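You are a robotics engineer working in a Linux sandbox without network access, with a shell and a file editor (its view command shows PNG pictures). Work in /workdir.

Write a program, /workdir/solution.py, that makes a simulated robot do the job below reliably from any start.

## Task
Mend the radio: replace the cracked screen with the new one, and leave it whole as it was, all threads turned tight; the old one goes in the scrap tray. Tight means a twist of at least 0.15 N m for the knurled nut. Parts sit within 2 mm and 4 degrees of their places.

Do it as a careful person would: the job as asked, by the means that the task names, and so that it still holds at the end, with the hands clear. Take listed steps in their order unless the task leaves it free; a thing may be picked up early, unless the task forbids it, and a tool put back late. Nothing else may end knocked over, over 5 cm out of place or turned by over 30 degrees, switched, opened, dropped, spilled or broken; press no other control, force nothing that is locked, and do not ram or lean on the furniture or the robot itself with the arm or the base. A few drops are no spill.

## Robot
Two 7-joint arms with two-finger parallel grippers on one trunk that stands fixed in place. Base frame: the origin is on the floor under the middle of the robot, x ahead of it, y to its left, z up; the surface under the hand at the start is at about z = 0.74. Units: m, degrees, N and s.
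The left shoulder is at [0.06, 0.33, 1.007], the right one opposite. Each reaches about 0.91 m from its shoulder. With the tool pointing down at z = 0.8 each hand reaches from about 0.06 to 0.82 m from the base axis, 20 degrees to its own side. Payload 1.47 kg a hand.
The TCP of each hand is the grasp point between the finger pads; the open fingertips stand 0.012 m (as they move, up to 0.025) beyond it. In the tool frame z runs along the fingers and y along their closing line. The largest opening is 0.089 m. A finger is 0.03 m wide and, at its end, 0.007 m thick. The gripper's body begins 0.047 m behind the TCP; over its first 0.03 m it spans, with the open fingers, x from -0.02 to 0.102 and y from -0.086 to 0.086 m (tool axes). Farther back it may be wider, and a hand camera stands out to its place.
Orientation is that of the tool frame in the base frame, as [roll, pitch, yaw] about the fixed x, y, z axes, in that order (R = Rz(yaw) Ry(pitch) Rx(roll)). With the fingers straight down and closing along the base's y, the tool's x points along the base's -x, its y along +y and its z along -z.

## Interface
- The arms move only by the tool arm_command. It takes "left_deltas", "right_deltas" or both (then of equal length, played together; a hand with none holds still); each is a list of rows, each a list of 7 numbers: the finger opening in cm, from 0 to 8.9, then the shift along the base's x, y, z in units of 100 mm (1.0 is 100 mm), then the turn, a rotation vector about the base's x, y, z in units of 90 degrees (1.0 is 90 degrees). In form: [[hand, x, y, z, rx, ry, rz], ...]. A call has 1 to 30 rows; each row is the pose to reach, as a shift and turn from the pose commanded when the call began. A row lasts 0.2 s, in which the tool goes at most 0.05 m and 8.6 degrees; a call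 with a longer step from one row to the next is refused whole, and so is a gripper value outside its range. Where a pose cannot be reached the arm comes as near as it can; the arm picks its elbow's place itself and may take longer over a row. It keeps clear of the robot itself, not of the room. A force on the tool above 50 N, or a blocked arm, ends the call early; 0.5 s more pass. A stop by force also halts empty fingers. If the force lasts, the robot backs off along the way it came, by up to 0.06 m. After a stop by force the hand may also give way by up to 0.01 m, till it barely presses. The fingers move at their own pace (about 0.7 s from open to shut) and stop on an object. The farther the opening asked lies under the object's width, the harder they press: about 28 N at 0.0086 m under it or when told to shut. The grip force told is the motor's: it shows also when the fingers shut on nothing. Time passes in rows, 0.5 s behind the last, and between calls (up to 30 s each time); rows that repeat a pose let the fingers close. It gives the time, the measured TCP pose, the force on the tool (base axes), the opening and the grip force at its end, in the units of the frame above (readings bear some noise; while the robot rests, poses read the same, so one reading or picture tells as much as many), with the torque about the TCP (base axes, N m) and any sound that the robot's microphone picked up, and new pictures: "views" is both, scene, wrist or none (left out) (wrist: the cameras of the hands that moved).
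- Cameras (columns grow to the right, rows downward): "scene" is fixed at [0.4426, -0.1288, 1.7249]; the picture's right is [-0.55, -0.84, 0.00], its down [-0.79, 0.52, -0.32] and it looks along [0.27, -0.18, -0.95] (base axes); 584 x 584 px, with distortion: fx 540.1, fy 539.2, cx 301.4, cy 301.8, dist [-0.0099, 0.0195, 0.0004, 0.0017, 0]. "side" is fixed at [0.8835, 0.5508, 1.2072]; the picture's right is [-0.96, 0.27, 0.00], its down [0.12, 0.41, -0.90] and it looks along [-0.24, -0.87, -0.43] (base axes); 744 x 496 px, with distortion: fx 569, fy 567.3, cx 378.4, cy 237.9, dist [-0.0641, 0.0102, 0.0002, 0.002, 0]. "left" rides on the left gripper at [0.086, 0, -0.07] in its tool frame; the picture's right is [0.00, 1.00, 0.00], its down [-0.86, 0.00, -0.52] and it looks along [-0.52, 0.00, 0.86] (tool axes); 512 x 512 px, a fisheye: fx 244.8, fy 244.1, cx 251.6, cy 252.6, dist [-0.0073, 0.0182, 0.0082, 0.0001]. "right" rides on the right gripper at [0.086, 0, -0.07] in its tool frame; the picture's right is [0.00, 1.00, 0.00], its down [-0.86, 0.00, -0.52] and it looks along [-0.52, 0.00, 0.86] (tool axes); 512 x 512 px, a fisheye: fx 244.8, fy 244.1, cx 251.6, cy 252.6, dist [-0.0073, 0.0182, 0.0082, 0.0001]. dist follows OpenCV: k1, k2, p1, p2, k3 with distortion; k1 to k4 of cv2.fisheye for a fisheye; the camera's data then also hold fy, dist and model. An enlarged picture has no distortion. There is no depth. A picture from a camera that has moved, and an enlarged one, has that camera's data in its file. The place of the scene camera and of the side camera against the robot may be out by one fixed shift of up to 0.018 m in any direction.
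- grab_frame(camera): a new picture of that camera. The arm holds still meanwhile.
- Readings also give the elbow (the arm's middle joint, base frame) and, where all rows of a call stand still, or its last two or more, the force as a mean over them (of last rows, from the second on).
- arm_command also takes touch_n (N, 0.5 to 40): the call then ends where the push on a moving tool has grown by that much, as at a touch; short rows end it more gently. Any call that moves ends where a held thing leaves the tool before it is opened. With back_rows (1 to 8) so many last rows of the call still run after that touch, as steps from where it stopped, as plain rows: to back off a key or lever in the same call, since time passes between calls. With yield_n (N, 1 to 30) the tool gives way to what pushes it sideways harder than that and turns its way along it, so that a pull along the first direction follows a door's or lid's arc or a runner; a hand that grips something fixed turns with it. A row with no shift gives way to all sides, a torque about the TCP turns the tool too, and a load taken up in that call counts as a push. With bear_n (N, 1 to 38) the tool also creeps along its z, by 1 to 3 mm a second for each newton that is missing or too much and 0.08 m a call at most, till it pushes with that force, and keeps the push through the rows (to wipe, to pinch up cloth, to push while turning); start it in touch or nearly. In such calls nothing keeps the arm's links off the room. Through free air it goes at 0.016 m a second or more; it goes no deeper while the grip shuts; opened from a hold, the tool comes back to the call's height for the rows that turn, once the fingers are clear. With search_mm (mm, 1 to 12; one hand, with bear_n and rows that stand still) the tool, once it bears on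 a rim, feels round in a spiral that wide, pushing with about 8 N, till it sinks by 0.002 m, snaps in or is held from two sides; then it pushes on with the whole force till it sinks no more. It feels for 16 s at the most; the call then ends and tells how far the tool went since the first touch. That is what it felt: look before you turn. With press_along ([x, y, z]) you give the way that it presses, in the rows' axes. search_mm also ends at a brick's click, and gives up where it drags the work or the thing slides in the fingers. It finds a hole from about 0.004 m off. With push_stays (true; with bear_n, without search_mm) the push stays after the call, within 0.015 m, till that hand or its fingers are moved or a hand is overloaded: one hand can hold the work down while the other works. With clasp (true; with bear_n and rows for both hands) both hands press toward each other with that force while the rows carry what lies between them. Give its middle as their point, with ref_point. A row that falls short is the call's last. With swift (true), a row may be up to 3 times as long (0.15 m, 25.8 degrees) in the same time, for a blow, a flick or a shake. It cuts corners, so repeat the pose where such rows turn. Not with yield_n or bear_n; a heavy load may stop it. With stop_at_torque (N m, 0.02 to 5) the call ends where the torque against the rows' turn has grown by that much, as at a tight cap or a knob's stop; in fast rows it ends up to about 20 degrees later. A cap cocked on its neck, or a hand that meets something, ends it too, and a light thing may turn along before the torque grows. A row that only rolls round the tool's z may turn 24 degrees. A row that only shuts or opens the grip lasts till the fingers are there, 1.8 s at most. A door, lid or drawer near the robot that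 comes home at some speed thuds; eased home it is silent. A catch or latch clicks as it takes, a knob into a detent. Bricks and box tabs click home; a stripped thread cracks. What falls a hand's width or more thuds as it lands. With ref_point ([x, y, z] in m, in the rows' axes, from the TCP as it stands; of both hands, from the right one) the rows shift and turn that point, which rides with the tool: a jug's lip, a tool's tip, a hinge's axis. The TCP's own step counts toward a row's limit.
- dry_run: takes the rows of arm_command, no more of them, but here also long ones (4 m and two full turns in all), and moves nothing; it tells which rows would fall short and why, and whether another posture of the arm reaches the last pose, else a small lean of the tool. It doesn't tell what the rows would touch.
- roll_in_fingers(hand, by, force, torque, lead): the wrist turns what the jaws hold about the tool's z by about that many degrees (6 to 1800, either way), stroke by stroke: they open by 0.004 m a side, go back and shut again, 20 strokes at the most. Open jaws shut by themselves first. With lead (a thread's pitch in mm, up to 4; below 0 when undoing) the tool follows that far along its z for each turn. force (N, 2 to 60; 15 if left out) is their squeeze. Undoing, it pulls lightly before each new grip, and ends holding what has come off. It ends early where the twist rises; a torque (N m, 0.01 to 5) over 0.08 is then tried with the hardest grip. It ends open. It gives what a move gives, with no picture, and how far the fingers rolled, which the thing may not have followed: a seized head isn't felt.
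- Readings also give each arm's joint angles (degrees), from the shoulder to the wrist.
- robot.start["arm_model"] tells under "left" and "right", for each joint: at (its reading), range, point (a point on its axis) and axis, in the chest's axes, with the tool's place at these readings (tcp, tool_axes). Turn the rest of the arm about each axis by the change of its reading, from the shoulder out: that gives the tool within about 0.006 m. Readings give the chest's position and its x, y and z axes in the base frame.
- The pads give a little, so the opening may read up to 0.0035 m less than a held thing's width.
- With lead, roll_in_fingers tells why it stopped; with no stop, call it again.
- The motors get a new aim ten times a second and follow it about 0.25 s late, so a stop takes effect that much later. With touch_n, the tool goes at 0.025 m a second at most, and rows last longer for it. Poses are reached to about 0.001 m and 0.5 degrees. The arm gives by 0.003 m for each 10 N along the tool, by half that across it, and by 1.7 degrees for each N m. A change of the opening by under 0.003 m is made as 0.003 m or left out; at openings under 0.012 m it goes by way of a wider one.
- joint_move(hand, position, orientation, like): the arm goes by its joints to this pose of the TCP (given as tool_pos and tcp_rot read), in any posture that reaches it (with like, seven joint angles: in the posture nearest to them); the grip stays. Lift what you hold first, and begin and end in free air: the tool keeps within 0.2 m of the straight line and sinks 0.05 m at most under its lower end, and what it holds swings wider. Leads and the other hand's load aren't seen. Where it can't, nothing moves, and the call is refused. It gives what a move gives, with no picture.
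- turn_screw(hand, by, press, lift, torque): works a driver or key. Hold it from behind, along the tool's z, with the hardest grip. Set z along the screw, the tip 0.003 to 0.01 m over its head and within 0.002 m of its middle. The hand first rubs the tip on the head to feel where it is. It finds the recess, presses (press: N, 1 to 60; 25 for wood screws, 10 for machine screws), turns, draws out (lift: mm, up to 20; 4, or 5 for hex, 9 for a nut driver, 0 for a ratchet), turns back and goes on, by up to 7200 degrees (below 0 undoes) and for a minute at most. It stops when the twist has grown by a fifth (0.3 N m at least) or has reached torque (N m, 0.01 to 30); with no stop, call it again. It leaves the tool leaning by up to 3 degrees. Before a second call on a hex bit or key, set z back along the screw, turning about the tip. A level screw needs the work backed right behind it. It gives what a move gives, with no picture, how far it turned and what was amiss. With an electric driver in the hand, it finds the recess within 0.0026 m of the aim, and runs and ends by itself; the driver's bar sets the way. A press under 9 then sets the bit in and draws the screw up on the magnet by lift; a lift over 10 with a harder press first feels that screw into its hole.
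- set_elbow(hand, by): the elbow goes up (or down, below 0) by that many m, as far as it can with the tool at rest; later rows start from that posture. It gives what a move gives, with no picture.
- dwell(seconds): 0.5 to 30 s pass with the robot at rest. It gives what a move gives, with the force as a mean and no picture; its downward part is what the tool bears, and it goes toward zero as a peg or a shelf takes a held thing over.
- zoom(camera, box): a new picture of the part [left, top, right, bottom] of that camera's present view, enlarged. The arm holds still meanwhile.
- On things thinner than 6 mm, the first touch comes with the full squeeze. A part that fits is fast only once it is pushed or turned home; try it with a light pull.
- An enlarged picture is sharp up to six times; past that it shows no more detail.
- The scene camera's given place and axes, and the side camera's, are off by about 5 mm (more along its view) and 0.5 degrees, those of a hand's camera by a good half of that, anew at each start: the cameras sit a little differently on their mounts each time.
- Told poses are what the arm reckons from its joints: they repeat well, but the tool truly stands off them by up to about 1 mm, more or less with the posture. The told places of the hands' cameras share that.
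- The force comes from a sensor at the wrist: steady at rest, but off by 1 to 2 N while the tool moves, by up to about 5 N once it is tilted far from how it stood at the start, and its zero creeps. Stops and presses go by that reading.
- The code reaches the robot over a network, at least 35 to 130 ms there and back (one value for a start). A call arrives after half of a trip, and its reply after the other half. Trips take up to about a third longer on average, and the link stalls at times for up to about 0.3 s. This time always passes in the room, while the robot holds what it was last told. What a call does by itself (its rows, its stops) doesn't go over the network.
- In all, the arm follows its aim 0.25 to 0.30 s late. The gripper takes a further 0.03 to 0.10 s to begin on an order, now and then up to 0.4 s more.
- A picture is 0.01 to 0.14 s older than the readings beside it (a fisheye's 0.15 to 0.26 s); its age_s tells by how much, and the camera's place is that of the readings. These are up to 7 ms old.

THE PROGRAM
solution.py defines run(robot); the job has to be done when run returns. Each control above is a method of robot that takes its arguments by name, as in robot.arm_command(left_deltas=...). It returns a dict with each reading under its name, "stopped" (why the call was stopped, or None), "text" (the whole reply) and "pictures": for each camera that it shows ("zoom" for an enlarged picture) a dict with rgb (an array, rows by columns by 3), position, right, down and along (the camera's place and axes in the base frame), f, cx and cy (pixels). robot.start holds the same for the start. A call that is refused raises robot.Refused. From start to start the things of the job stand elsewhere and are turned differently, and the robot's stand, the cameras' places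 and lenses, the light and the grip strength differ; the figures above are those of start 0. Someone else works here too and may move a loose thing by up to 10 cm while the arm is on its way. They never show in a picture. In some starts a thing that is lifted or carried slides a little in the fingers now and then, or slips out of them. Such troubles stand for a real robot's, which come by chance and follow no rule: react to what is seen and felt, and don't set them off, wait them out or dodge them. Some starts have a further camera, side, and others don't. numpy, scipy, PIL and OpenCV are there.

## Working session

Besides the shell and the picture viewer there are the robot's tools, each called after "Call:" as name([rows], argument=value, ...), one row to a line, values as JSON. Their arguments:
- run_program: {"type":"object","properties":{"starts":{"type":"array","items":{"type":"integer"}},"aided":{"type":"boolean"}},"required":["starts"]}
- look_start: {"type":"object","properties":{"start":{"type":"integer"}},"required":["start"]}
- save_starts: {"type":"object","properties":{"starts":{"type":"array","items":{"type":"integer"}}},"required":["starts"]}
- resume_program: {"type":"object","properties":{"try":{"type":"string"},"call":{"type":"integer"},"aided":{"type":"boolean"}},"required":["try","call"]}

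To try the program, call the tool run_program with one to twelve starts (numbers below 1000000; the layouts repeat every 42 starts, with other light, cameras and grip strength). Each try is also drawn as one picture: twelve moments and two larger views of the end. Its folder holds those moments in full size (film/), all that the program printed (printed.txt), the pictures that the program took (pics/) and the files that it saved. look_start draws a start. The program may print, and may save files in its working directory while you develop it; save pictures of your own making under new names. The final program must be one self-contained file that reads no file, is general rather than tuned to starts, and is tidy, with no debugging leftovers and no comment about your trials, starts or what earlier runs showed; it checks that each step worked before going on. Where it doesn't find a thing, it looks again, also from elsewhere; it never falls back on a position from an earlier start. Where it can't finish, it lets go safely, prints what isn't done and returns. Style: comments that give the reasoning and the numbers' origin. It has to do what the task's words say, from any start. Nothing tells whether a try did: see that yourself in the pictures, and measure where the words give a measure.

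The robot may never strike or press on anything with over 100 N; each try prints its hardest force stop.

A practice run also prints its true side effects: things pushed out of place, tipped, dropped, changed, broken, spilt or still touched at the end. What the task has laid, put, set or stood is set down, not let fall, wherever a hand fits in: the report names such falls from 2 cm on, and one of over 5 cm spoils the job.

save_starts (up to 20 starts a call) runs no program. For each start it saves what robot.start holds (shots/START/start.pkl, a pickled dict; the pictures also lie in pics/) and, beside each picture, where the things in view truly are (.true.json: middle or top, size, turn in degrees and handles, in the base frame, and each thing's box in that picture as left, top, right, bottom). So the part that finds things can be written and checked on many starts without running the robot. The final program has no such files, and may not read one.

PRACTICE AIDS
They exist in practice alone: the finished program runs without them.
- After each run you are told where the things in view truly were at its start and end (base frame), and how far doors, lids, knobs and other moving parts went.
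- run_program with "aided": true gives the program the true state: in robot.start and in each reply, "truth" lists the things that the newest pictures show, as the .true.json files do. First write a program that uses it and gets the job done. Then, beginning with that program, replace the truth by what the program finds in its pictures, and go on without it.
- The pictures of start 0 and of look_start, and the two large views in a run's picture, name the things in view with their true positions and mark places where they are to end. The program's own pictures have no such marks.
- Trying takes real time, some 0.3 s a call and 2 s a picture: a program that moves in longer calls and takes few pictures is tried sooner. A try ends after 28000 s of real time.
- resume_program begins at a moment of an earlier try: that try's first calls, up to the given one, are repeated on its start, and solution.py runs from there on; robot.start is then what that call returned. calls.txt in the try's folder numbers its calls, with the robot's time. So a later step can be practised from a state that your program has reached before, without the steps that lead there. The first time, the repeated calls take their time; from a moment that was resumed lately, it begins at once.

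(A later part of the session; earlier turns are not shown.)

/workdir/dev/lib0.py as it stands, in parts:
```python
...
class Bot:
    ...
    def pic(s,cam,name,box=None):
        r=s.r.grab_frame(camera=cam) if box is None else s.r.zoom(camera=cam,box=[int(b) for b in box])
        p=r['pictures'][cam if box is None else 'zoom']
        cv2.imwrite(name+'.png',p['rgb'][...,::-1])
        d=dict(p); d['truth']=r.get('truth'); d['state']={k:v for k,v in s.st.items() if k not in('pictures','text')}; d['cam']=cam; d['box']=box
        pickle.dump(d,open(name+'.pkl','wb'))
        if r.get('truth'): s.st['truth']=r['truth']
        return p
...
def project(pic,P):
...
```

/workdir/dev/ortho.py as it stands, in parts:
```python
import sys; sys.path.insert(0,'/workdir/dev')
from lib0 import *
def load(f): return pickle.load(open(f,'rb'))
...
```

Call:
run_program(starts=[0,11], aided=true)

```text
start 0: the program ran to its end; ended at 104 s after 96 calls; force stops 0; side effects: none; picture: runs/018_start0/film.png
truly, at the start (base frame, m): radio body middle [0.633, -0.318, 0.773], turned -63.0 degrees; new screen middle [0.694, -0.12, 0.749], turned -157.0 degrees; screen frame middle [0.574, -0.348, 0.775], turned -63.0 degrees; face plate middle [0.615, -0.327, 0.783], turned -63.0 degrees; knurled nut middle [0.541, -0.293, 0.789], turned -63.0 degrees; knurled nut middle [0.6, -0.407, 0.789], turned -63.0 degrees; cracked screen middle [0.574, -0.348, 0.77], turned -63.0 degrees; scrap top [0.789, 0.009, 0.744], turned -90.0 degrees; scrap tray middle [0.789, 0.009, 0.752], turned -90.0 degrees
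truly, at the end (base frame, m): radio body middle [0.633, -0.318, 0.773], turned -63.0 degrees; new screen middle [0.694, -0.12, 0.749], turned -157.0 degrees; screen frame middle [0.574, -0.348, 0.775], turned -63.0 degrees; face plate middle [0.615, -0.327, 0.783], turned -63.0 degrees; knurled nut middle [0.541, -0.293, 0.789], turned -63.0 degrees; knurled nut middle [0.6, -0.407, 0.789], turned -63.0 degrees; cracked screen middle [0.574, -0.348, 0.77], turned -63.0 degrees; scrap top [0.789, 0.009, 0.744], turned -90.0 degrees; scrap tray middle [0.789, 0.009, 0.752], turned -90.0 degrees
.7 0.  0.1] rot [179.9, 0.0, 30.0] cmdyaw 30.00 [-57.4, 22.7, 61.0, 112.6, -23.6, 58.1, -15.5] t 71.0
from above cmd [2.1 0.  0. ] meas [2.6 0.4 0.2] rot [179.9, 0.0, 30.0] cmdyaw 30.00 [-56.9, 22.6, 60.4, 112.5, -23.3, 58.1, -15.7] t 73.3
touch mode cmd [0. 0. 0.] meas [ 0.3 -0.3  0. ] rot [179.9, 0.0, 30.0] cmdyaw 30.00 [-57.1, 21.9, 60.2, 113.1, -22.6, 57.7, -16.2] t 76.3
touch mode cmd [0.3 0.  0. ] meas [ 0.9  0.5 -0.1] rot [179.9, 0.0, 30.0] cmdyaw 30.00 [-57.5, 22.5, 60.9, 112.9, -23.3, 57.9, -15.7] t 79.2
touch mode cmd [0.6 0.  0. ] meas [ 1.  -0.3  0.1] rot [179.9, 0.0, 30.0] cmdyaw 30.00 [-57.1, 22.3, 60.4, 112.8, -23.0, 57.9, -15.9] t 82.1
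touch mode cmd [0.9 0.  0. ] meas [ 1.7  0.1 -0.2] rot [179.9, 0.0, 30.0] cmdyaw 30.00 [-56.6, 22.1, 59.8, 112.7, -22.7, 57.8, -16.1] t 85.1
touch mode cmd [1.2 0.  0. ] meas [ 1.6  0.1 -0.3] rot [179.9, 0.0, 30.0] cmdyaw 30.00 [-57.4, 22.8, 61.0, 112.6, -23.6, 58.1, -15.5] t 88.0
touch mode cmd [1.5 0.  0. ] meas [1.9 0.2 0.4] rot [179.9, 0.0, 30.0] cmdyaw 30.00 [-57.1, 22.5, 60.5, 112.6, -23.2, 58.1, -15.7] t 91.0
touch mode cmd [1.8 0.  0. ] meas [ 2.1 -0.3  0.6] rot [179.9, 0.0, 30.0] cmdyaw 30.00 [-56.7, 22.3, 60.1, 112.6, -22.9, 58.0, -16.0] t 93.9
touch mode cmd [2.1 0.  0. ] meas [ 2.2 -0.3 -0.2] rot [179.9, 0.0, 30.0] cmdyaw 30.00 [-57.3, 22.8, 60.8, 112.5, -23.6, 58.2, -15.5] t 96.8
yield mode cmd [0. 0. 0.] meas [ 0.  -0.2  0. ] rot [179.9, 0.0, 30.0] cmdyaw 30.00 [-57.9, 22.3, 61.2, 113.2, -23.2, 57.8, -15.7] t 97.7

yield mode cmd [0.3 0.  0. ] meas [-0.1  0.  -0.1] rot [179.9, 0.0, 30.0] cmdyaw 30.00 [-57.8, 22.3, 61.2, 113.2, -23.2, 57.8, -15.7] t 98.6

yield mode cmd [0.6 0.  0. ] meas [ 0.6 -0.6 -0.2] rot [179.9, 0.0, 30.0] cmdyaw 30.00 [-57.7, 22.5, 61.0, 112.9, -23.3, 57.9, -15.7] t 99.5

yield mode cmd [0.9 0.  0. ] meas [ 1.1  0.3 -0.3] rot [179.9, 0.0, 30.0] cmdyaw 30.00 [-57.4, 22.6, 60.9, 112.8, -23.4, 58.0, -15.6] t 100.3

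yield mode cmd [1.2 0.  0. ] meas [ 1.   0.3 -0.3] rot [179.9, 0.0, 30.0] cmdyaw 30.00 [-57.5, 22.6, 60.9, 112.8, -23.4, 58.0, -15.6] t 101.2

yield mode cmd [1.5 0.  0. ] meas [ 2.1 -0.3 -0.2] rot [179.9, 0.0, 30.0] cmdyaw 30.00 [-57.3, 22.8, 60.8, 112.6, -23.5, 58.1, -15.5] t 102.1

yield mode cmd [1.8 0.  0. ] meas [ 2.2 -0.2 -0.1] rot [179.9, 0.0, 30.0] cmdyaw 30.00 [-57.3, 22.7, 60.8, 112.6, -23.5, 58.1, -15.5] t 102.9

yield mode cmd [2.1 0.  0. ] meas [ 2.2 -0.2 -0.1] rot [179.9, 0.0, 30.0] cmdyaw 30.00 [-57.3, 22.7, 60.8, 112.6, -23.5, 58.1, -15.5] t 103.8

start 11: the program ran to its end; ended at 97 s after 96 calls; force stops 0; side effects: none; picture: runs/018_start11/film.png
truly, at the start (base frame, m): radio body middle [0.678, -0.206, 0.773], turned -138.0 degrees; new screen middle [0.773, -0.007, 0.749], turned -36.0 degrees; screen frame middle [0.634, -0.157, 0.775], turned -138.0 degrees; face plate middle [0.665, -0.192, 0.783], turned -138.0 degrees; knurled nut middle [0.679, -0.112, 0.789], turned -138.0 degrees; knurled nut middle [0.584, -0.197, 0.789], turned -138.0 degrees; cracked screen middle [0.634, -0.157, 0.77], turned -138.0 degrees; scrap top [0.717, 0.262, 0.744], turned -96.0 degrees
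truly, at the end (base frame, m): radio body middle [0.678, -0.206, 0.773], turned -138.0 degrees; new screen middle [0.773, -0.007, 0.749], turned -36.0 degrees; screen frame middle [0.634, -0.157, 0.775], turned -138.0 degrees; face plate middle [0.665, -0.192, 0.783], turned -138.0 degrees; knurled nut middle [0.679, -0.112, 0.789], turned -138.0 degrees; knurled nut middle [0.584, -0.197, 0.789], turned -138.0 degrees; cracked screen middle [0.634, -0.157, 0.77], turned -138.0 degrees; scrap top [0.717, 0.262, 0.744], turned -96.0 degrees
 0.  0. ] meas [ 1.6 -0.3 -0.7] rot [179.9, 0.0, 30.0] cmdyaw 30.00 [51.9, 22.0, -59.6, 112.8, 22.5, 57.7, -48.2] t 65.5
from above cmd [2.1 0.  0. ] meas [ 2.1  0.  -0.2] rot [179.9, 0.0, 30.0] cmdyaw 30.00 [52.4, 22.4, -60.1, 112.6, 23.0, 57.9, -48.5] t 67.7
touch mode cmd [0. 0. 0.] meas [-0.1 -0.1 -0.7] rot [179.9, 0.0, 30.0] cmdyaw 30.00 [52.3, 21.7, -59.8, 113.2, 22.2, 57.5, -48.0] t 70.5
touch mode cmd [0.3 0.  0. ] meas [-0.2 -0.5  0. ] rot [179.9, 0.0, 29.9] cmdyaw 30.00 [53.0, 22.1, -60.8, 113.2, 22.9, 57.7, -48.5] t 73.4
touch mode cmd [0.6 0.  0. ] meas [ 0.1  0.  -0.2] rot [180.0, 0.0, 30.0] cmdyaw 30.00 [52.5, 21.9, -60.2, 113.1, 22.5, 57.6, -48.2] t 76.2
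touch mode cmd [0.9 0.  0. ] meas [ 0.8 -0.3 -0.8] rot [179.9, 0.0, 29.9] cmdyaw 30.00 [51.9, 21.7, -59.4, 113.0, 22.2, 57.5, -47.9] t 79.0
touch mode cmd [1.2 0.  0. ] meas [ 0.7  0.4 -0.2] rot [180.0, 0.0, 30.0] cmdyaw 30.00 [52.7, 22.2, -60.4, 113.0, 22.8, 57.8, -48.3] t 82.0
touch mode cmd [1.5 0.  0. ] meas [ 1.2  0.1 -0.1] rot [180.0, 0.0, 29.9] cmdyaw 30.00 [52.1, 22.0, -59.7, 112.9, 22.4, 57.7, -48.1] t 84.8
touch mode cmd [1.8 0.  0. ] meas [1.8 0.  0.1] rot [180.0, 0.0, 29.9] cmdyaw 30.00 [52.6, 22.5, -60.5, 112.7, 23.1, 58.0, -48.6] t 87.9
touch mode cmd [2.1 0.  0. ] meas [ 2.1 -0.1 -0.2] rot [180.0, 0.0, 30.0] cmdyaw 30.00 [52.0, 22.3, -59.8, 112.6, 22.7, 57.8, -48.3] t 90.7
yield mode cmd [0. 0. 0.] meas [ 0.  -0.3 -0.2] rot [179.9, 0.0, 30.0] cmdyaw 30.00 [52.5, 21.7, -60.1, 113.2, 22.3, 57.5, -48.1] t 91.5

yield mode cmd [0.3 0.  0. ] meas [ 0.  -0.3 -0.2] rot [179.9, 0.0, 30.0] cmdyaw 30.00 [52.5, 21.8, -60.1, 113.2, 22.3, 57.6, -48.1] t 92.4

yield mode cmd [0.6 0.  0. ] meas [ 0.2 -0.3 -0.2] rot [180.0, 0.0, 30.0] cmdyaw 30.00 [52.5, 21.8, -60.1, 113.1, 22.4, 57.6, -48.1] t 93.2

yield mode cmd [0.9 0.  0. ] meas [ 1.  -0.3 -0.3] rot [179.9, 0.0, 30.0] cmdyaw 30.00 [52.3, 22.0, -59.9, 113.0, 22.5, 57.7, -48.2] t 94.0

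yield mode cmd [1.2 0.  0. ] meas [ 1.  -0.3 -0.3] rot [179.9, 0.0, 30.0] cmdyaw 30.00 [52.3, 22.0, -59.9, 113.0, 22.5, 57.7, -48.2] t 94.8

yield mode cmd [1.5 0.  0. ] meas [ 1.  -0.3 -0.3] rot [179.9, 0.0, 30.0] cmdyaw 30.00 [52.3, 22.0, -59.9, 113.0, 22.5, 57.7, -48.2] t 95.7

yield mode cmd [1.8 0.  0. ] meas [ 1.8 -0.4 -0.2] rot [180.0, 0.0, 30.0] cmdyaw 30.00 [52.0, 22.2, -59.8, 112.7, 22.6, 57.8, -48.3] t 96.5

yield mode cmd [2.1 0.  0. ] meas [ 1.8 -0.4 -0.2] rot [179.9, 0.0, 30.0] cmdyaw 30.00 [52.0, 22.2, -59.8, 112.7, 22.6, 57.8, -48.3] t 97.3
```

```bash
cd /workdir; ls -d runs/* | tail -2; cut -c1-170 runs/018_start0/printed.txt; ls -l --time-style=full-iso runs/018_start0 runs/019_start11
```

```text
runs/018_start0
runs/018_start11
ax0 cmd [0. 0. 0.] meas [0.3 0.3 0.1] rot [179.9, 0.2, 30.0] cmdyaw 30.00 [-57.0, 22.2, 60.4, 112.8, -23.0, 58.2, -15.9] t 7.8
ax0 cmd [0.3 0.  0. ] meas [0.3 0.3 0.1] rot [180.0, 0.2, 30.0] cmdyaw 30.00 [-57.0, 22.2, 60.4, 112.8, -23.0, 58.2, -15.9] t 8.7
ax0 cmd [0.6 0.  0. ] meas [0.3 0.3 0.1] rot [180.0, 0.2, 30.0] cmdyaw 30.00 [-57.0, 22.2, 60.4, 112.8, -23.0, 58.2, -15.9] t 9.6
ax0 cmd [0.9 0.  0. ] meas [ 1.2 -0.1  0.1] rot [180.0, 0.2, 30.0] cmdyaw 30.00 [-56.9, 22.4, 60.3, 112.6, -23.1, 58.2, -15.9] t 10.4
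ax0 cmd [1.2 0.  0. ] meas [ 1.1 -0.1  0.1] rot [179.9, 0.2, 30.0] cmdyaw 30.00 [-56.9, 22.4, 60.3, 112.6, -23.1, 58.2, -15.9] t 11.3
ax0 cmd [1.5 0.  0. ] meas [1.9 0.4 0. ] rot [179.9, 0.2, 30.0] cmdyaw 30.00 [-56.7, 22.5, 60.2, 112.4, -23.2, 58.3, -15.7] t 12.2
ax0 cmd [1.8 0.  0. ] meas [1.8 0.5 0. ] rot [180.0, 0.2, 30.0] cmdyaw 30.00 [-56.7, 22.5, 60.2, 112.5, -23.2, 58.3, -15.7] t 13.0
ax0 cmd [2.1 0.  0. ] meas [2.4 0.1 0.3] rot [180.0, 0.2, 30.0] cmdyaw 30.00 [-56.5, 22.7, 60.1, 112.2, -23.3, 58.4, -15.7] t 13.9
ax0 cmd [2.4 0.  0. ] meas [2.4 0.1 0.3] rot [179.9, 0.2, 30.0] cmdyaw 30.00 [-56.5, 22.7, 60.1, 112.3, -23.3, 58.4, -15.7] t 14.8
ax0 cmd [2.7 0.  0. ] meas [2.4 0.1 0.3] rot [180.0, 0.2, 30.0] cmdyaw 30.00 [-56.5, 22.7, 60.1, 112.2, -23.3, 58.4, -15.7] t 15.7
ax0 cmd [3. 0. 0.] meas [2.4 0.1 0.3] rot [180.0, 0.2, 30.0] cmdyaw 30.00 [-56.5, 22.7, 60.1, 112.2, -23.3, 58.4, -15.7] t 16.5
ax0 cmd [3.3 0.  0. ] meas [3.9 0.3 0.3] rot [180.0, 0.2, 30.0] cmdyaw 30.00 [-56.2, 23.0, 59.9, 111.9, -23.5, 58.5, -15.6] t 17.4
ax1 cmd [0. 0. 0.] meas [-0.2  0.4  0.1] rot [179.9, 0.2, 30.0] cmdyaw 30.00 [-57.1, 22.0, 60.4, 113.0, -22.8, 58.0, -16.0] t 18.2
ax1 cmd [0.  0.3 0. ] meas [0.  0.1 0.2] rot [180.0, 0.2, 30.0] cmdyaw 30.00 [-57.1, 22.1, 60.4, 112.9, -22.8, 58.1, -16.0] t 19.1
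ax1 cmd [0.  0.6 0. ] meas [0.6 0.9 0.1] rot [179.9, 0.2, 30.0] cmdyaw 30.00 [-56.8, 22.2, 60.3, 112.8, -22.9, 58.1, -15.8] t 20.1
ax1 cmd [0.  0.9 0. ] meas [0.6 1.  0.1] rot [180.0, 0.2, 30.0] cmdyaw 30.00 [-56.9, 22.2, 60.3, 112.8, -22.9, 58.1, -15.9] t 21.0
ax1 cmd [0.  1.2 0. ] meas [0.6 1.  0.1] rot [180.0, 0.2, 30.0] cmdyaw 30.00 [-56.9, 22.2, 60.3, 112.8, -22.9, 58.1, -15.9] t 21.8
ax1 cmd [0.  1.5 0. ] meas [0.6 1.  0.1] rot [180.0, 0.2, 30.0] cmdyaw 30.00 [-56.9, 22.2, 60.3, 112.8, -22.9, 58.1, -15.9] t 22.7
ax1 cmd [0.  1.8 0. ] meas [-0.1  2.3  0.1] rot [179.9, 0.2, 30.0] cmdyaw 30.00 [-56.8, 22.1, 60.4, 112.9, -22.9, 58.1, -15.7] t 23.6
ax1 cmd [0.  2.1 0. ] meas [-0.1  1.9  0. ] rot [180.0, 0.2, 30.0] cmdyaw 30.00 [-56.8, 22.1, 60.4, 112.9, -22.9, 58.1, -15.8] t 24.4
ax1 cmd [0.  2.4 0. ] meas [-0.1  1.9  0. ] rot [180.0, 0.2, 30.0] cmdyaw 30.00 [-56.8, 22.1, 60.3, 112.9, -22.9, 58.1, -15.8] t 25.3
ax1 cmd [0.  2.7 0. ] meas [0.7 2.8 0.1] rot [179.9, 0.2, 30.0] cmdyaw 30.00 [-56.6, 22.2, 60.3, 112.7, -23.0, 58.1, -15.6] t 26.2
ax1 cmd [0. 3. 0.] meas [0.6 2.9 0.1] rot [180.0, 0.2, 30.0] cmdyaw 30.00 [-56.6, 22.2, 60.3, 112.7, -22.9, 58.1, -15.6] t 27.0
ax1 cmd [0.  3.3 0. ] meas [0.6 2.9 0.1] rot [180.0, 0.2, 30.0] cmdyaw 30.00 [-56.6, 22.2, 60.3, 112.7, -22.9, 58.1, -15.6] t 27.9
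ax2 cmd [0. 0. 0.] meas [ 0.3  0.5 -0.1] rot [180.0, 0.2, 30.0] cmdyaw 30.00 [-56.9, 22.2, 60.3, 112.8, -22.9, 58.1, -16.0] t 28.8
ax2 cmd [0.  0.  0.3] meas [ 0.4  0.4 -0.1] rot [179.9, 0.2, 30.0] cmdyaw 30.00 [-56.9, 22.2, 60.2, 112.8, -22.9, 58.1, -16.0] t 29.6
ax2 cmd [0.  0.  0.6] meas [0.2 0.2 1. ] rot [180.0, 0.2, 30.0] cmdyaw 30.00 [-56.9, 22.0, 60.3, 112.7, -22.7, 58.2, -16.0] t 30.5
ax2 cmd [0.  0.  0.9] meas [0.2 0.1 0.9] rot [180.0, 0.2, 30.0] cmdyaw 30.00 [-56.9, 22.1, 60.3, 112.7, -22.7, 58.2, -16.0] t 31.4
ax2 cmd [0.  0.  1.2] meas [0.2 0.1 0.9] rot [180.0, 0.2, 30.0] cmdyaw 30.00 [-56.9, 22.1, 60.3, 112.7, -22.7, 58.2, -16.0] t 32.3
ax2 cmd [0.  0.  1.5] meas [0.2 0.3 1.8] rot [180.0, 0.2, 30.0] cmdyaw 30.00 [-57.0, 22.0, 60.4, 112.7, -22.6, 58.3, -16.1] t 33.3
ax2 cmd [0.  0.  1.8] meas [0.3 0.2 2. ] rot [180.0, 0.2, 30.0] cmdyaw 30.00 [-57.0, 22.0, 60.4, 112.7, -22.6, 58.3, -16.1] t 34.2
ax2 cmd [0.  0.  2.1] meas [0.3 0.2 2. ] rot [180.0, 0.2, 30.0] cmdyaw 30.00 [-57.0, 22.0, 60.4, 112.7, -22.6, 58.3, -16.1] t 35.0
ax2 cmd [0.  0.  2.4] meas [0.3 0.2 2. ] rot [180.0, 0.2, 30.0] cmdyaw 30.00 [-57.0, 22.0, 60.4, 112.7, -22.6, 58.3, -16.1] t 35.9
ax2 cmd [0.  0.  2.7] meas [0.2 0.5 3.2] rot [180.0, 0.2, 30.0] cmdyaw 30.00 [-57.1, 21.8, 60.5, 112.6, -22.5, 58.5, -16.2] t 36.8
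ax2 cmd [0. 0. 3.] meas [0.2 0.4 3.1] rot [180.0, 0.2, 30.0] cmdyaw 30.00 [-57.0, 21.9, 60.5, 112.6, -22.5, 58.5, -16.2] t 37.7
ax2 cmd [0.  0.  3.3] meas [0.2 0.4 3.1] rot [180.0, 0.2, 30.0] cmdyaw 30.00 [-57.0, 21.9, 60.5, 112.6, -22.5, 58.5, -16.2] t 38.6
yaw cmd [0. 0. 0.] meas [ 0.5  0.  -0.2] rot [179.9, 0.2, 30.0] cmdyaw 30.00 [-56.8, 22.2, 60.1, 112.8, -22.9, 58.1, -16.0] t 39.4
yaw cmd [0. 0. 0.] meas [ 0.5  0.2 -0.1] rot [180.0, 0.2, 30.0] cmdyaw 30.20 [-56.8, 22.1, 60.2, 112.8, -22.8, 58.1, -16.0] t 40.3
yaw cmd [0. 0. 0.] meas [0.7 0.7 0. ] rot [-179.8, -0.3, 30.6] cmdyaw 30.40 [-57.4, 22.0, 60.6, 113.1, -22.4, 57.5, -16.9] t 41.2
yaw cmd [0. 0. 0.] meas [ 0.5  0.2 -0.2] rot [-179.8, -0.2, 30.5] cmdyaw 30.60 [-57.4, 22.0, 60.5, 113.1, -22.5, 57.6, -16.8] t 42.0
yaw cmd [0. 0. 0.] meas [ 0.5  0.2 -0.2] rot [-179.8, -0.2, 30.5] cmdyaw 30.80 [-57.4, 22.0, 60.5, 113.1, -22.5, 57.6, -16.8] t 42.9
yaw cmd [0. 0. 0.] meas [ 0.5  0.2 -0.1] rot [-179.8, -0.2, 31.0] cmdyaw 31.00 [-57.5, 22.1, 60.6, 113.1, -22.5, 57.6, -17.3] t 43.8
yaw cmd [0. 0. 0.] meas [ 0.5  0.2 -0.2] rot [-179.8, -0.2, 31.0] cmdyaw 31.20 [-57.5, 22.1, 60.6, 113.1, -22.5, 57.6, -17.3] t 44.7
yaw cmd [0. 0. 0.] meas [ 0.5  0.2 -0.1] rot [-179.8, -0.2, 31.5] cmdyaw 31.40 [-57.5, 22.1, 60.7, 113.1, -22.6, 57.6, -17.7] t 45.5
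yaw cmd [0. 0. 0.] meas [ 0.5  0.2 -0.2] rot [-179.8, -0.2, 31.5] cmdyaw 31.60 [-57.5, 22.1, 60.7, 113.1, -22.6, 57.6, -17.8] t 46.4
yaw cmd [0. 0. 0.] meas [ 0.5  0.2 -0.2] rot [-179.8, -0.2, 31.5] cmdyaw 31.80 [-57.5, 22.1, 60.7, 113.1, -22.6, 57.6, -17.8] t 47.3
pitch cmd [0. 0. 0.] meas [ 0.5  0.2 -0.2] rot [-179.8, -0.2, 30.0] cmdyaw 30.00 [-57.2, 21.9, 60.3, 113.1, -22.3, 57.5, -16.4] t 48.2
pitch cmd [0. 0. 0.] meas [ 0.3 -0.3 -0.1] rot [179.9, 0.3, 30.0] cmdyaw 30.00 [-56.7, 22.1, 60.0, 112.8, -22.8, 58.1, -16.0] t 49.1
pitch cmd [0. 0. 0.] meas [0.4 0.1 0. ] rot [179.9, 0.2, 30.0] cmdyaw 30.00 [-56.7, 22.1, 60.0, 112.8, -22.8, 58.0, -16.0] t 50.0
pitch cmd [0. 0. 0.] meas [0.6 0.1 0.1] rot [-179.6, 0.4, 30.0] cmdyaw 30.00 [-56.5, 22.5, 59.9, 112.3, -22.6, 58.7, -16.2] t 50.8
pitch cmd [0. 0. 0.] meas [0.5 0.1 0. ] rot [-179.6, 0.4, 30.0] cmdyaw 30.00 [-56.5, 22.5, 59.9, 112.3, -22.6, 58.7, -16.2] t 51.7
pitch cmd [0. 0. 0.] meas [ 0.5  0.6 -0.2] rot [-179.4, 1.1, 30.0] cmdyaw 30.00 [-55.8, 23.0, 59.5, 111.5, -22.9, 59.8, -15.9] t 52.6
pitch cmd [0. 0. 0.] meas [0.6 0.3 0. ] rot [-179.4, 1.1, 30.0] cmdyaw 30.01 [-55.8, 23.0, 59.5, 111.5, -22.9, 59.8, -15.9] t 53.4
pitch cmd [0. 0. 0.] meas [ 0.5  0.3 -0.1] rot [-179.4, 1.1, 30.0] cmdyaw 30.01 [-55.8, 23.0, 59.5, 111.5, -22.9, 59.8, -15.9] t 54.3
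from above cmd [0. 0. 0.] meas [0.2 0.3 0.2] rot [179.9, 0.0, 30.0] cmdyaw 30.00 [-57.7, 22.4, 61.1, 113.0, -23.3, 57.9, -15.7] t 56.8
from above cmd [0.3 0.  0. ] meas [ 0.   0.6 -0.3] rot [179.9, 0.0, 30.0] cmdyaw 30.00 [-57.3, 22.1, 60.6, 113.1, -22.9, 57.7, -15.9] t 59.1
from above cmd [0.6 0.  0. ] meas [ 0.9 -0.1 -0.3] rot [179.9, 0.0, 30.0] cmdyaw 30.00 [-56.8, 22.0, 60.0, 113.0, -22.6, 57.7, -16.1] t 61.5
from above cmd [0.9 0.  0. ] meas [ 1.   0.5 -0.3] rot [179.9, 0.0, 30.0] cmdyaw 30.00 [-57.4, 22.5, 60.8, 112.8, -23.3, 57.9, -15.6] t 63.8
from above cmd [1.2 0.  0. ] meas [1.3 0.3 0.3] rot [179.9, 0.0, 30.0] cmdyaw 30.00 [-57.0, 22.2, 60.4, 112.8, -23.0, 57.9, -15.9] t 66.1
from above cmd [1.5 0.  0. ] meas [ 1.4  0.1 -0.2] rot [179.9, 0.0, 30.0] cmdyaw 30.00 [-56.6, 22.0, 59.9, 112.8, -22.7, 57.8, -16.1] t 68.7
from above cmd [1.8 0.  0. ] meas [1.7 0.  0.1] rot [179.9, 0.0, 30.0] cmdyaw 30.00 [-57.4, 22.7, 61.0, 112.6, -23.6, 58.1, -15.5] t 71.0
from above cmd [2.1 0.  0. ] meas [2.6 0.4 0.2] rot [179.9, 0.0, 30.0] cmdyaw 30.00 [-56.9, 22.6, 60.4, 112.5, -23.3, 58.1, -15.7] t 73.3
touch mode cmd [0. 0. 0.] meas [ 0.3 -0.3  0. ] rot [179.9, 0.0, 30.0] cmdyaw 30.00 [-57.1, 21.9, 60.2, 113.1, -22.6, 57.7, -16.2] t 76.3
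touch mode cmd [0.3 0.  0. ] meas [ 0.9  0.5 -0.1] rot [179.9, 0.0, 30.0] cmdyaw 30.00 [-57.5, 22.5, 60.9, 112.9, -23.3, 57.9, -15.7] t 79.2
touch mode cmd [0.6 0.  0. ] meas [ 1.  -0.3  0.1] rot [179.9, 0.0, 30.0] cmdyaw 30.00 [-57.1, 22.3, 60.4, 112.8, -23.0, 57.9, -15.9] t 82.1
touch mode cmd [0.9 0.  0. ] meas [ 1.7  0.1 -0.2] rot [179.9, 0.0, 30.0] cmdyaw 30.00 [-56.6, 22.1, 59.8, 112.7, -22.7, 57.8, -16.1] t 85.1
touch mode cmd [1.2 0.  0. ] meas [ 1.6  0.1 -0.3] rot [179.9, 0.0, 30.0] cmdyaw 30.00 [-57.4, 22.8, 61.0, 112.6, -23.6, 58.1, -15.5] t 88.0
touch mode cmd [1.5 0.  0. ] meas [1.9 0.2 0.4] rot [179.9, 0.0, 30.0] cmdyaw 30.00 [-57.1, 22.5, 60.5, 112.6, -23.2, 58.1, -15.7] t 91.0
touch mode cmd [1.8 0.  0. ] meas [ 2.1 -0.3  0.6] rot [179.9, 0.0, 30.0] cmdyaw 30.00 [-56.7, 22.3, 60.1, 112.6, -22.9, 58.0, -16.0] t 93.9
touch mode cmd [2.1 0.  0. ] meas [ 2.2 -0.3 -0.2] rot [179.9, 0.0, 30.0] cmdyaw 30.00 [-57.3, 22.8, 60.8, 112.5, -23.6, 58.2, -15.5] t 96.8
yield mode cmd [0. 0. 0.] meas [ 0.  -0.2  0. ] rot [179.9, 0.0, 30.0] cmdyaw 30.00 [-57.9, 22.3, 61.2, 113.2, -23.2, 57.8, -15.7] t 97.7

yield mode cmd [0.3 0.  0. ] meas [-0.1  0.  -0.1] rot [179.9, 0.0, 30.0] cmdyaw 30.00 [-57.8, 22.3, 61.2, 113.2, -23.2, 57.8, -15.7] t 98.6

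yield mode cmd [0.6 0.  0. ] meas [ 0.6 -0.6 -0.2] rot [179.9, 0.0, 30.0] cmdyaw 30.00 [-57.7, 22.5, 61.0, 112.9, -23.3, 57.9, -15.7] t 99.5

yield mode cmd [0.9 0.  0. ] meas [ 1.1  0.3 -0.3] rot [179.9, 0.0, 30.0] cmdyaw 30.00 [-57.4, 22.6, 60.9, 112.8, -23.4, 58.0, -15.6] t 100.3

yield mode cmd [1.2 0.  0. ] meas [ 1.   0.3 -0.3] rot [179.9, 0.0, 30.0] cmdyaw 30.00 [-57.5, 22.6, 60.9, 112.8, -23.4, 58.0, -15.6] t 101.2

yield mode cmd [1.5 0.  0. ] meas [ 2.1 -0.3 -0.2] rot [179.9, 0.0, 30.0] cmdyaw 30.00 [-57.3, 22.8, 60.8, 112.6, -23.5, 58.1, -15.5] t 102.1

yield mode cmd [1.8 0.  0. ] meas [ 2.2 -0.2 -0.1] rot [179.9, 0.0, 30.0] cmdyaw 30.00 [-57.3, 22.7, 60.8, 112.6, -23.5, 58.1, -15.5] t 102.9

yield mode cmd [2.1 0.  0. ] meas [ 2.2 -0.2 -0.1] rot [179.9, 0.0, 30.0] cmdyaw 30.00 [-57.3, 22.7, 60.8, 112.6, -23.5, 58.1, -15.5] t 103.8

runs/018_start0:
total 816
-rw-r--r-- 1 agent agent   2103 1970-01-01 00:00:00.000000000 +0000 calls.txt
drwxr-xr-x 2 agent agent   4096 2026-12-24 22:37:33.158745373 +0000 film
-rw-r--r-- 1 agent agent 802779 1970-01-01 00:00:00.000000000 +0000 film.png
drwxr-xr-x 2 agent agent   4096 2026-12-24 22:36:17.477898711 +0000 pics
-rw-r--r-- 1 agent agent  10474 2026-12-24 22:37:25.558745052 +0000 printed.txt
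-rw-r--r-- 1 agent agent   6445 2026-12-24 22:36:17.080316007 +0000 solution.pyls: cannot access 'runs/019_start11': No such file or directory
```

```bash
cd /workdir; ls -l --time-style=full-iso runs/018_start11 | cut -c30-; cat > dev/col.py <<'EOF'
import sys; sys.path.insert(0,'/workdir'); sys.path.insert(0,'/workdir/dev')
from lib0 import *; from tab import truth
ims=[]
for i in range(42):
    s=pickle.load(open(f'shots/{i}/start.pkl','rb')); p=s['pictures']['scene']
    xs=np.arange(1.15,.15,-.004); ys=np.arange(.6,-.9,-.004)
    Y,X=np.meshgrid(ys,xs); P=np.stack([X.ravel(),Y.ravel(),0*X.ravel()+.74],1)
    uv=project(p,P).reshape(*X.shape,2).astype(np.float32)
    im=cv2.remap(p['rgb'],uv[...,0],uv[...,1],cv2.INTER_LINEAR)[...,::-1].copy()
    for sy in(.33,-.33): cv2.circle(im,(int((.6-sy)/.004),int((1.15-.06)/.004)),int(.70/.004),(0,255,255),1)
    cv2.putText(im,str(i),(3,18),0,.6,(0,255,255),2); ims.append(im)
for k in range(2):
    a=ims[k*21:k*21+21]+[ims[0]*0]*4
    cv2.imwrite(f'v/o{k}.png',np.vstack([np.hstack(a[j:j+5]) for j in range(0,25,5)]))
EOF
python dev/col.py
```

```text
96 1970-01-01 00:00:00.000000000 +0000 calls.txt
96 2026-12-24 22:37:30.834745275 +0000 film
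64 1970-01-01 00:00:00.000000000 +0000 film.png
96 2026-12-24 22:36:17.604522462 +0000 pics
88 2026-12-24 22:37:23.574744968 +0000 printed.txt
45 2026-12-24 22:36:17.228072152 +0000 solution.py
```

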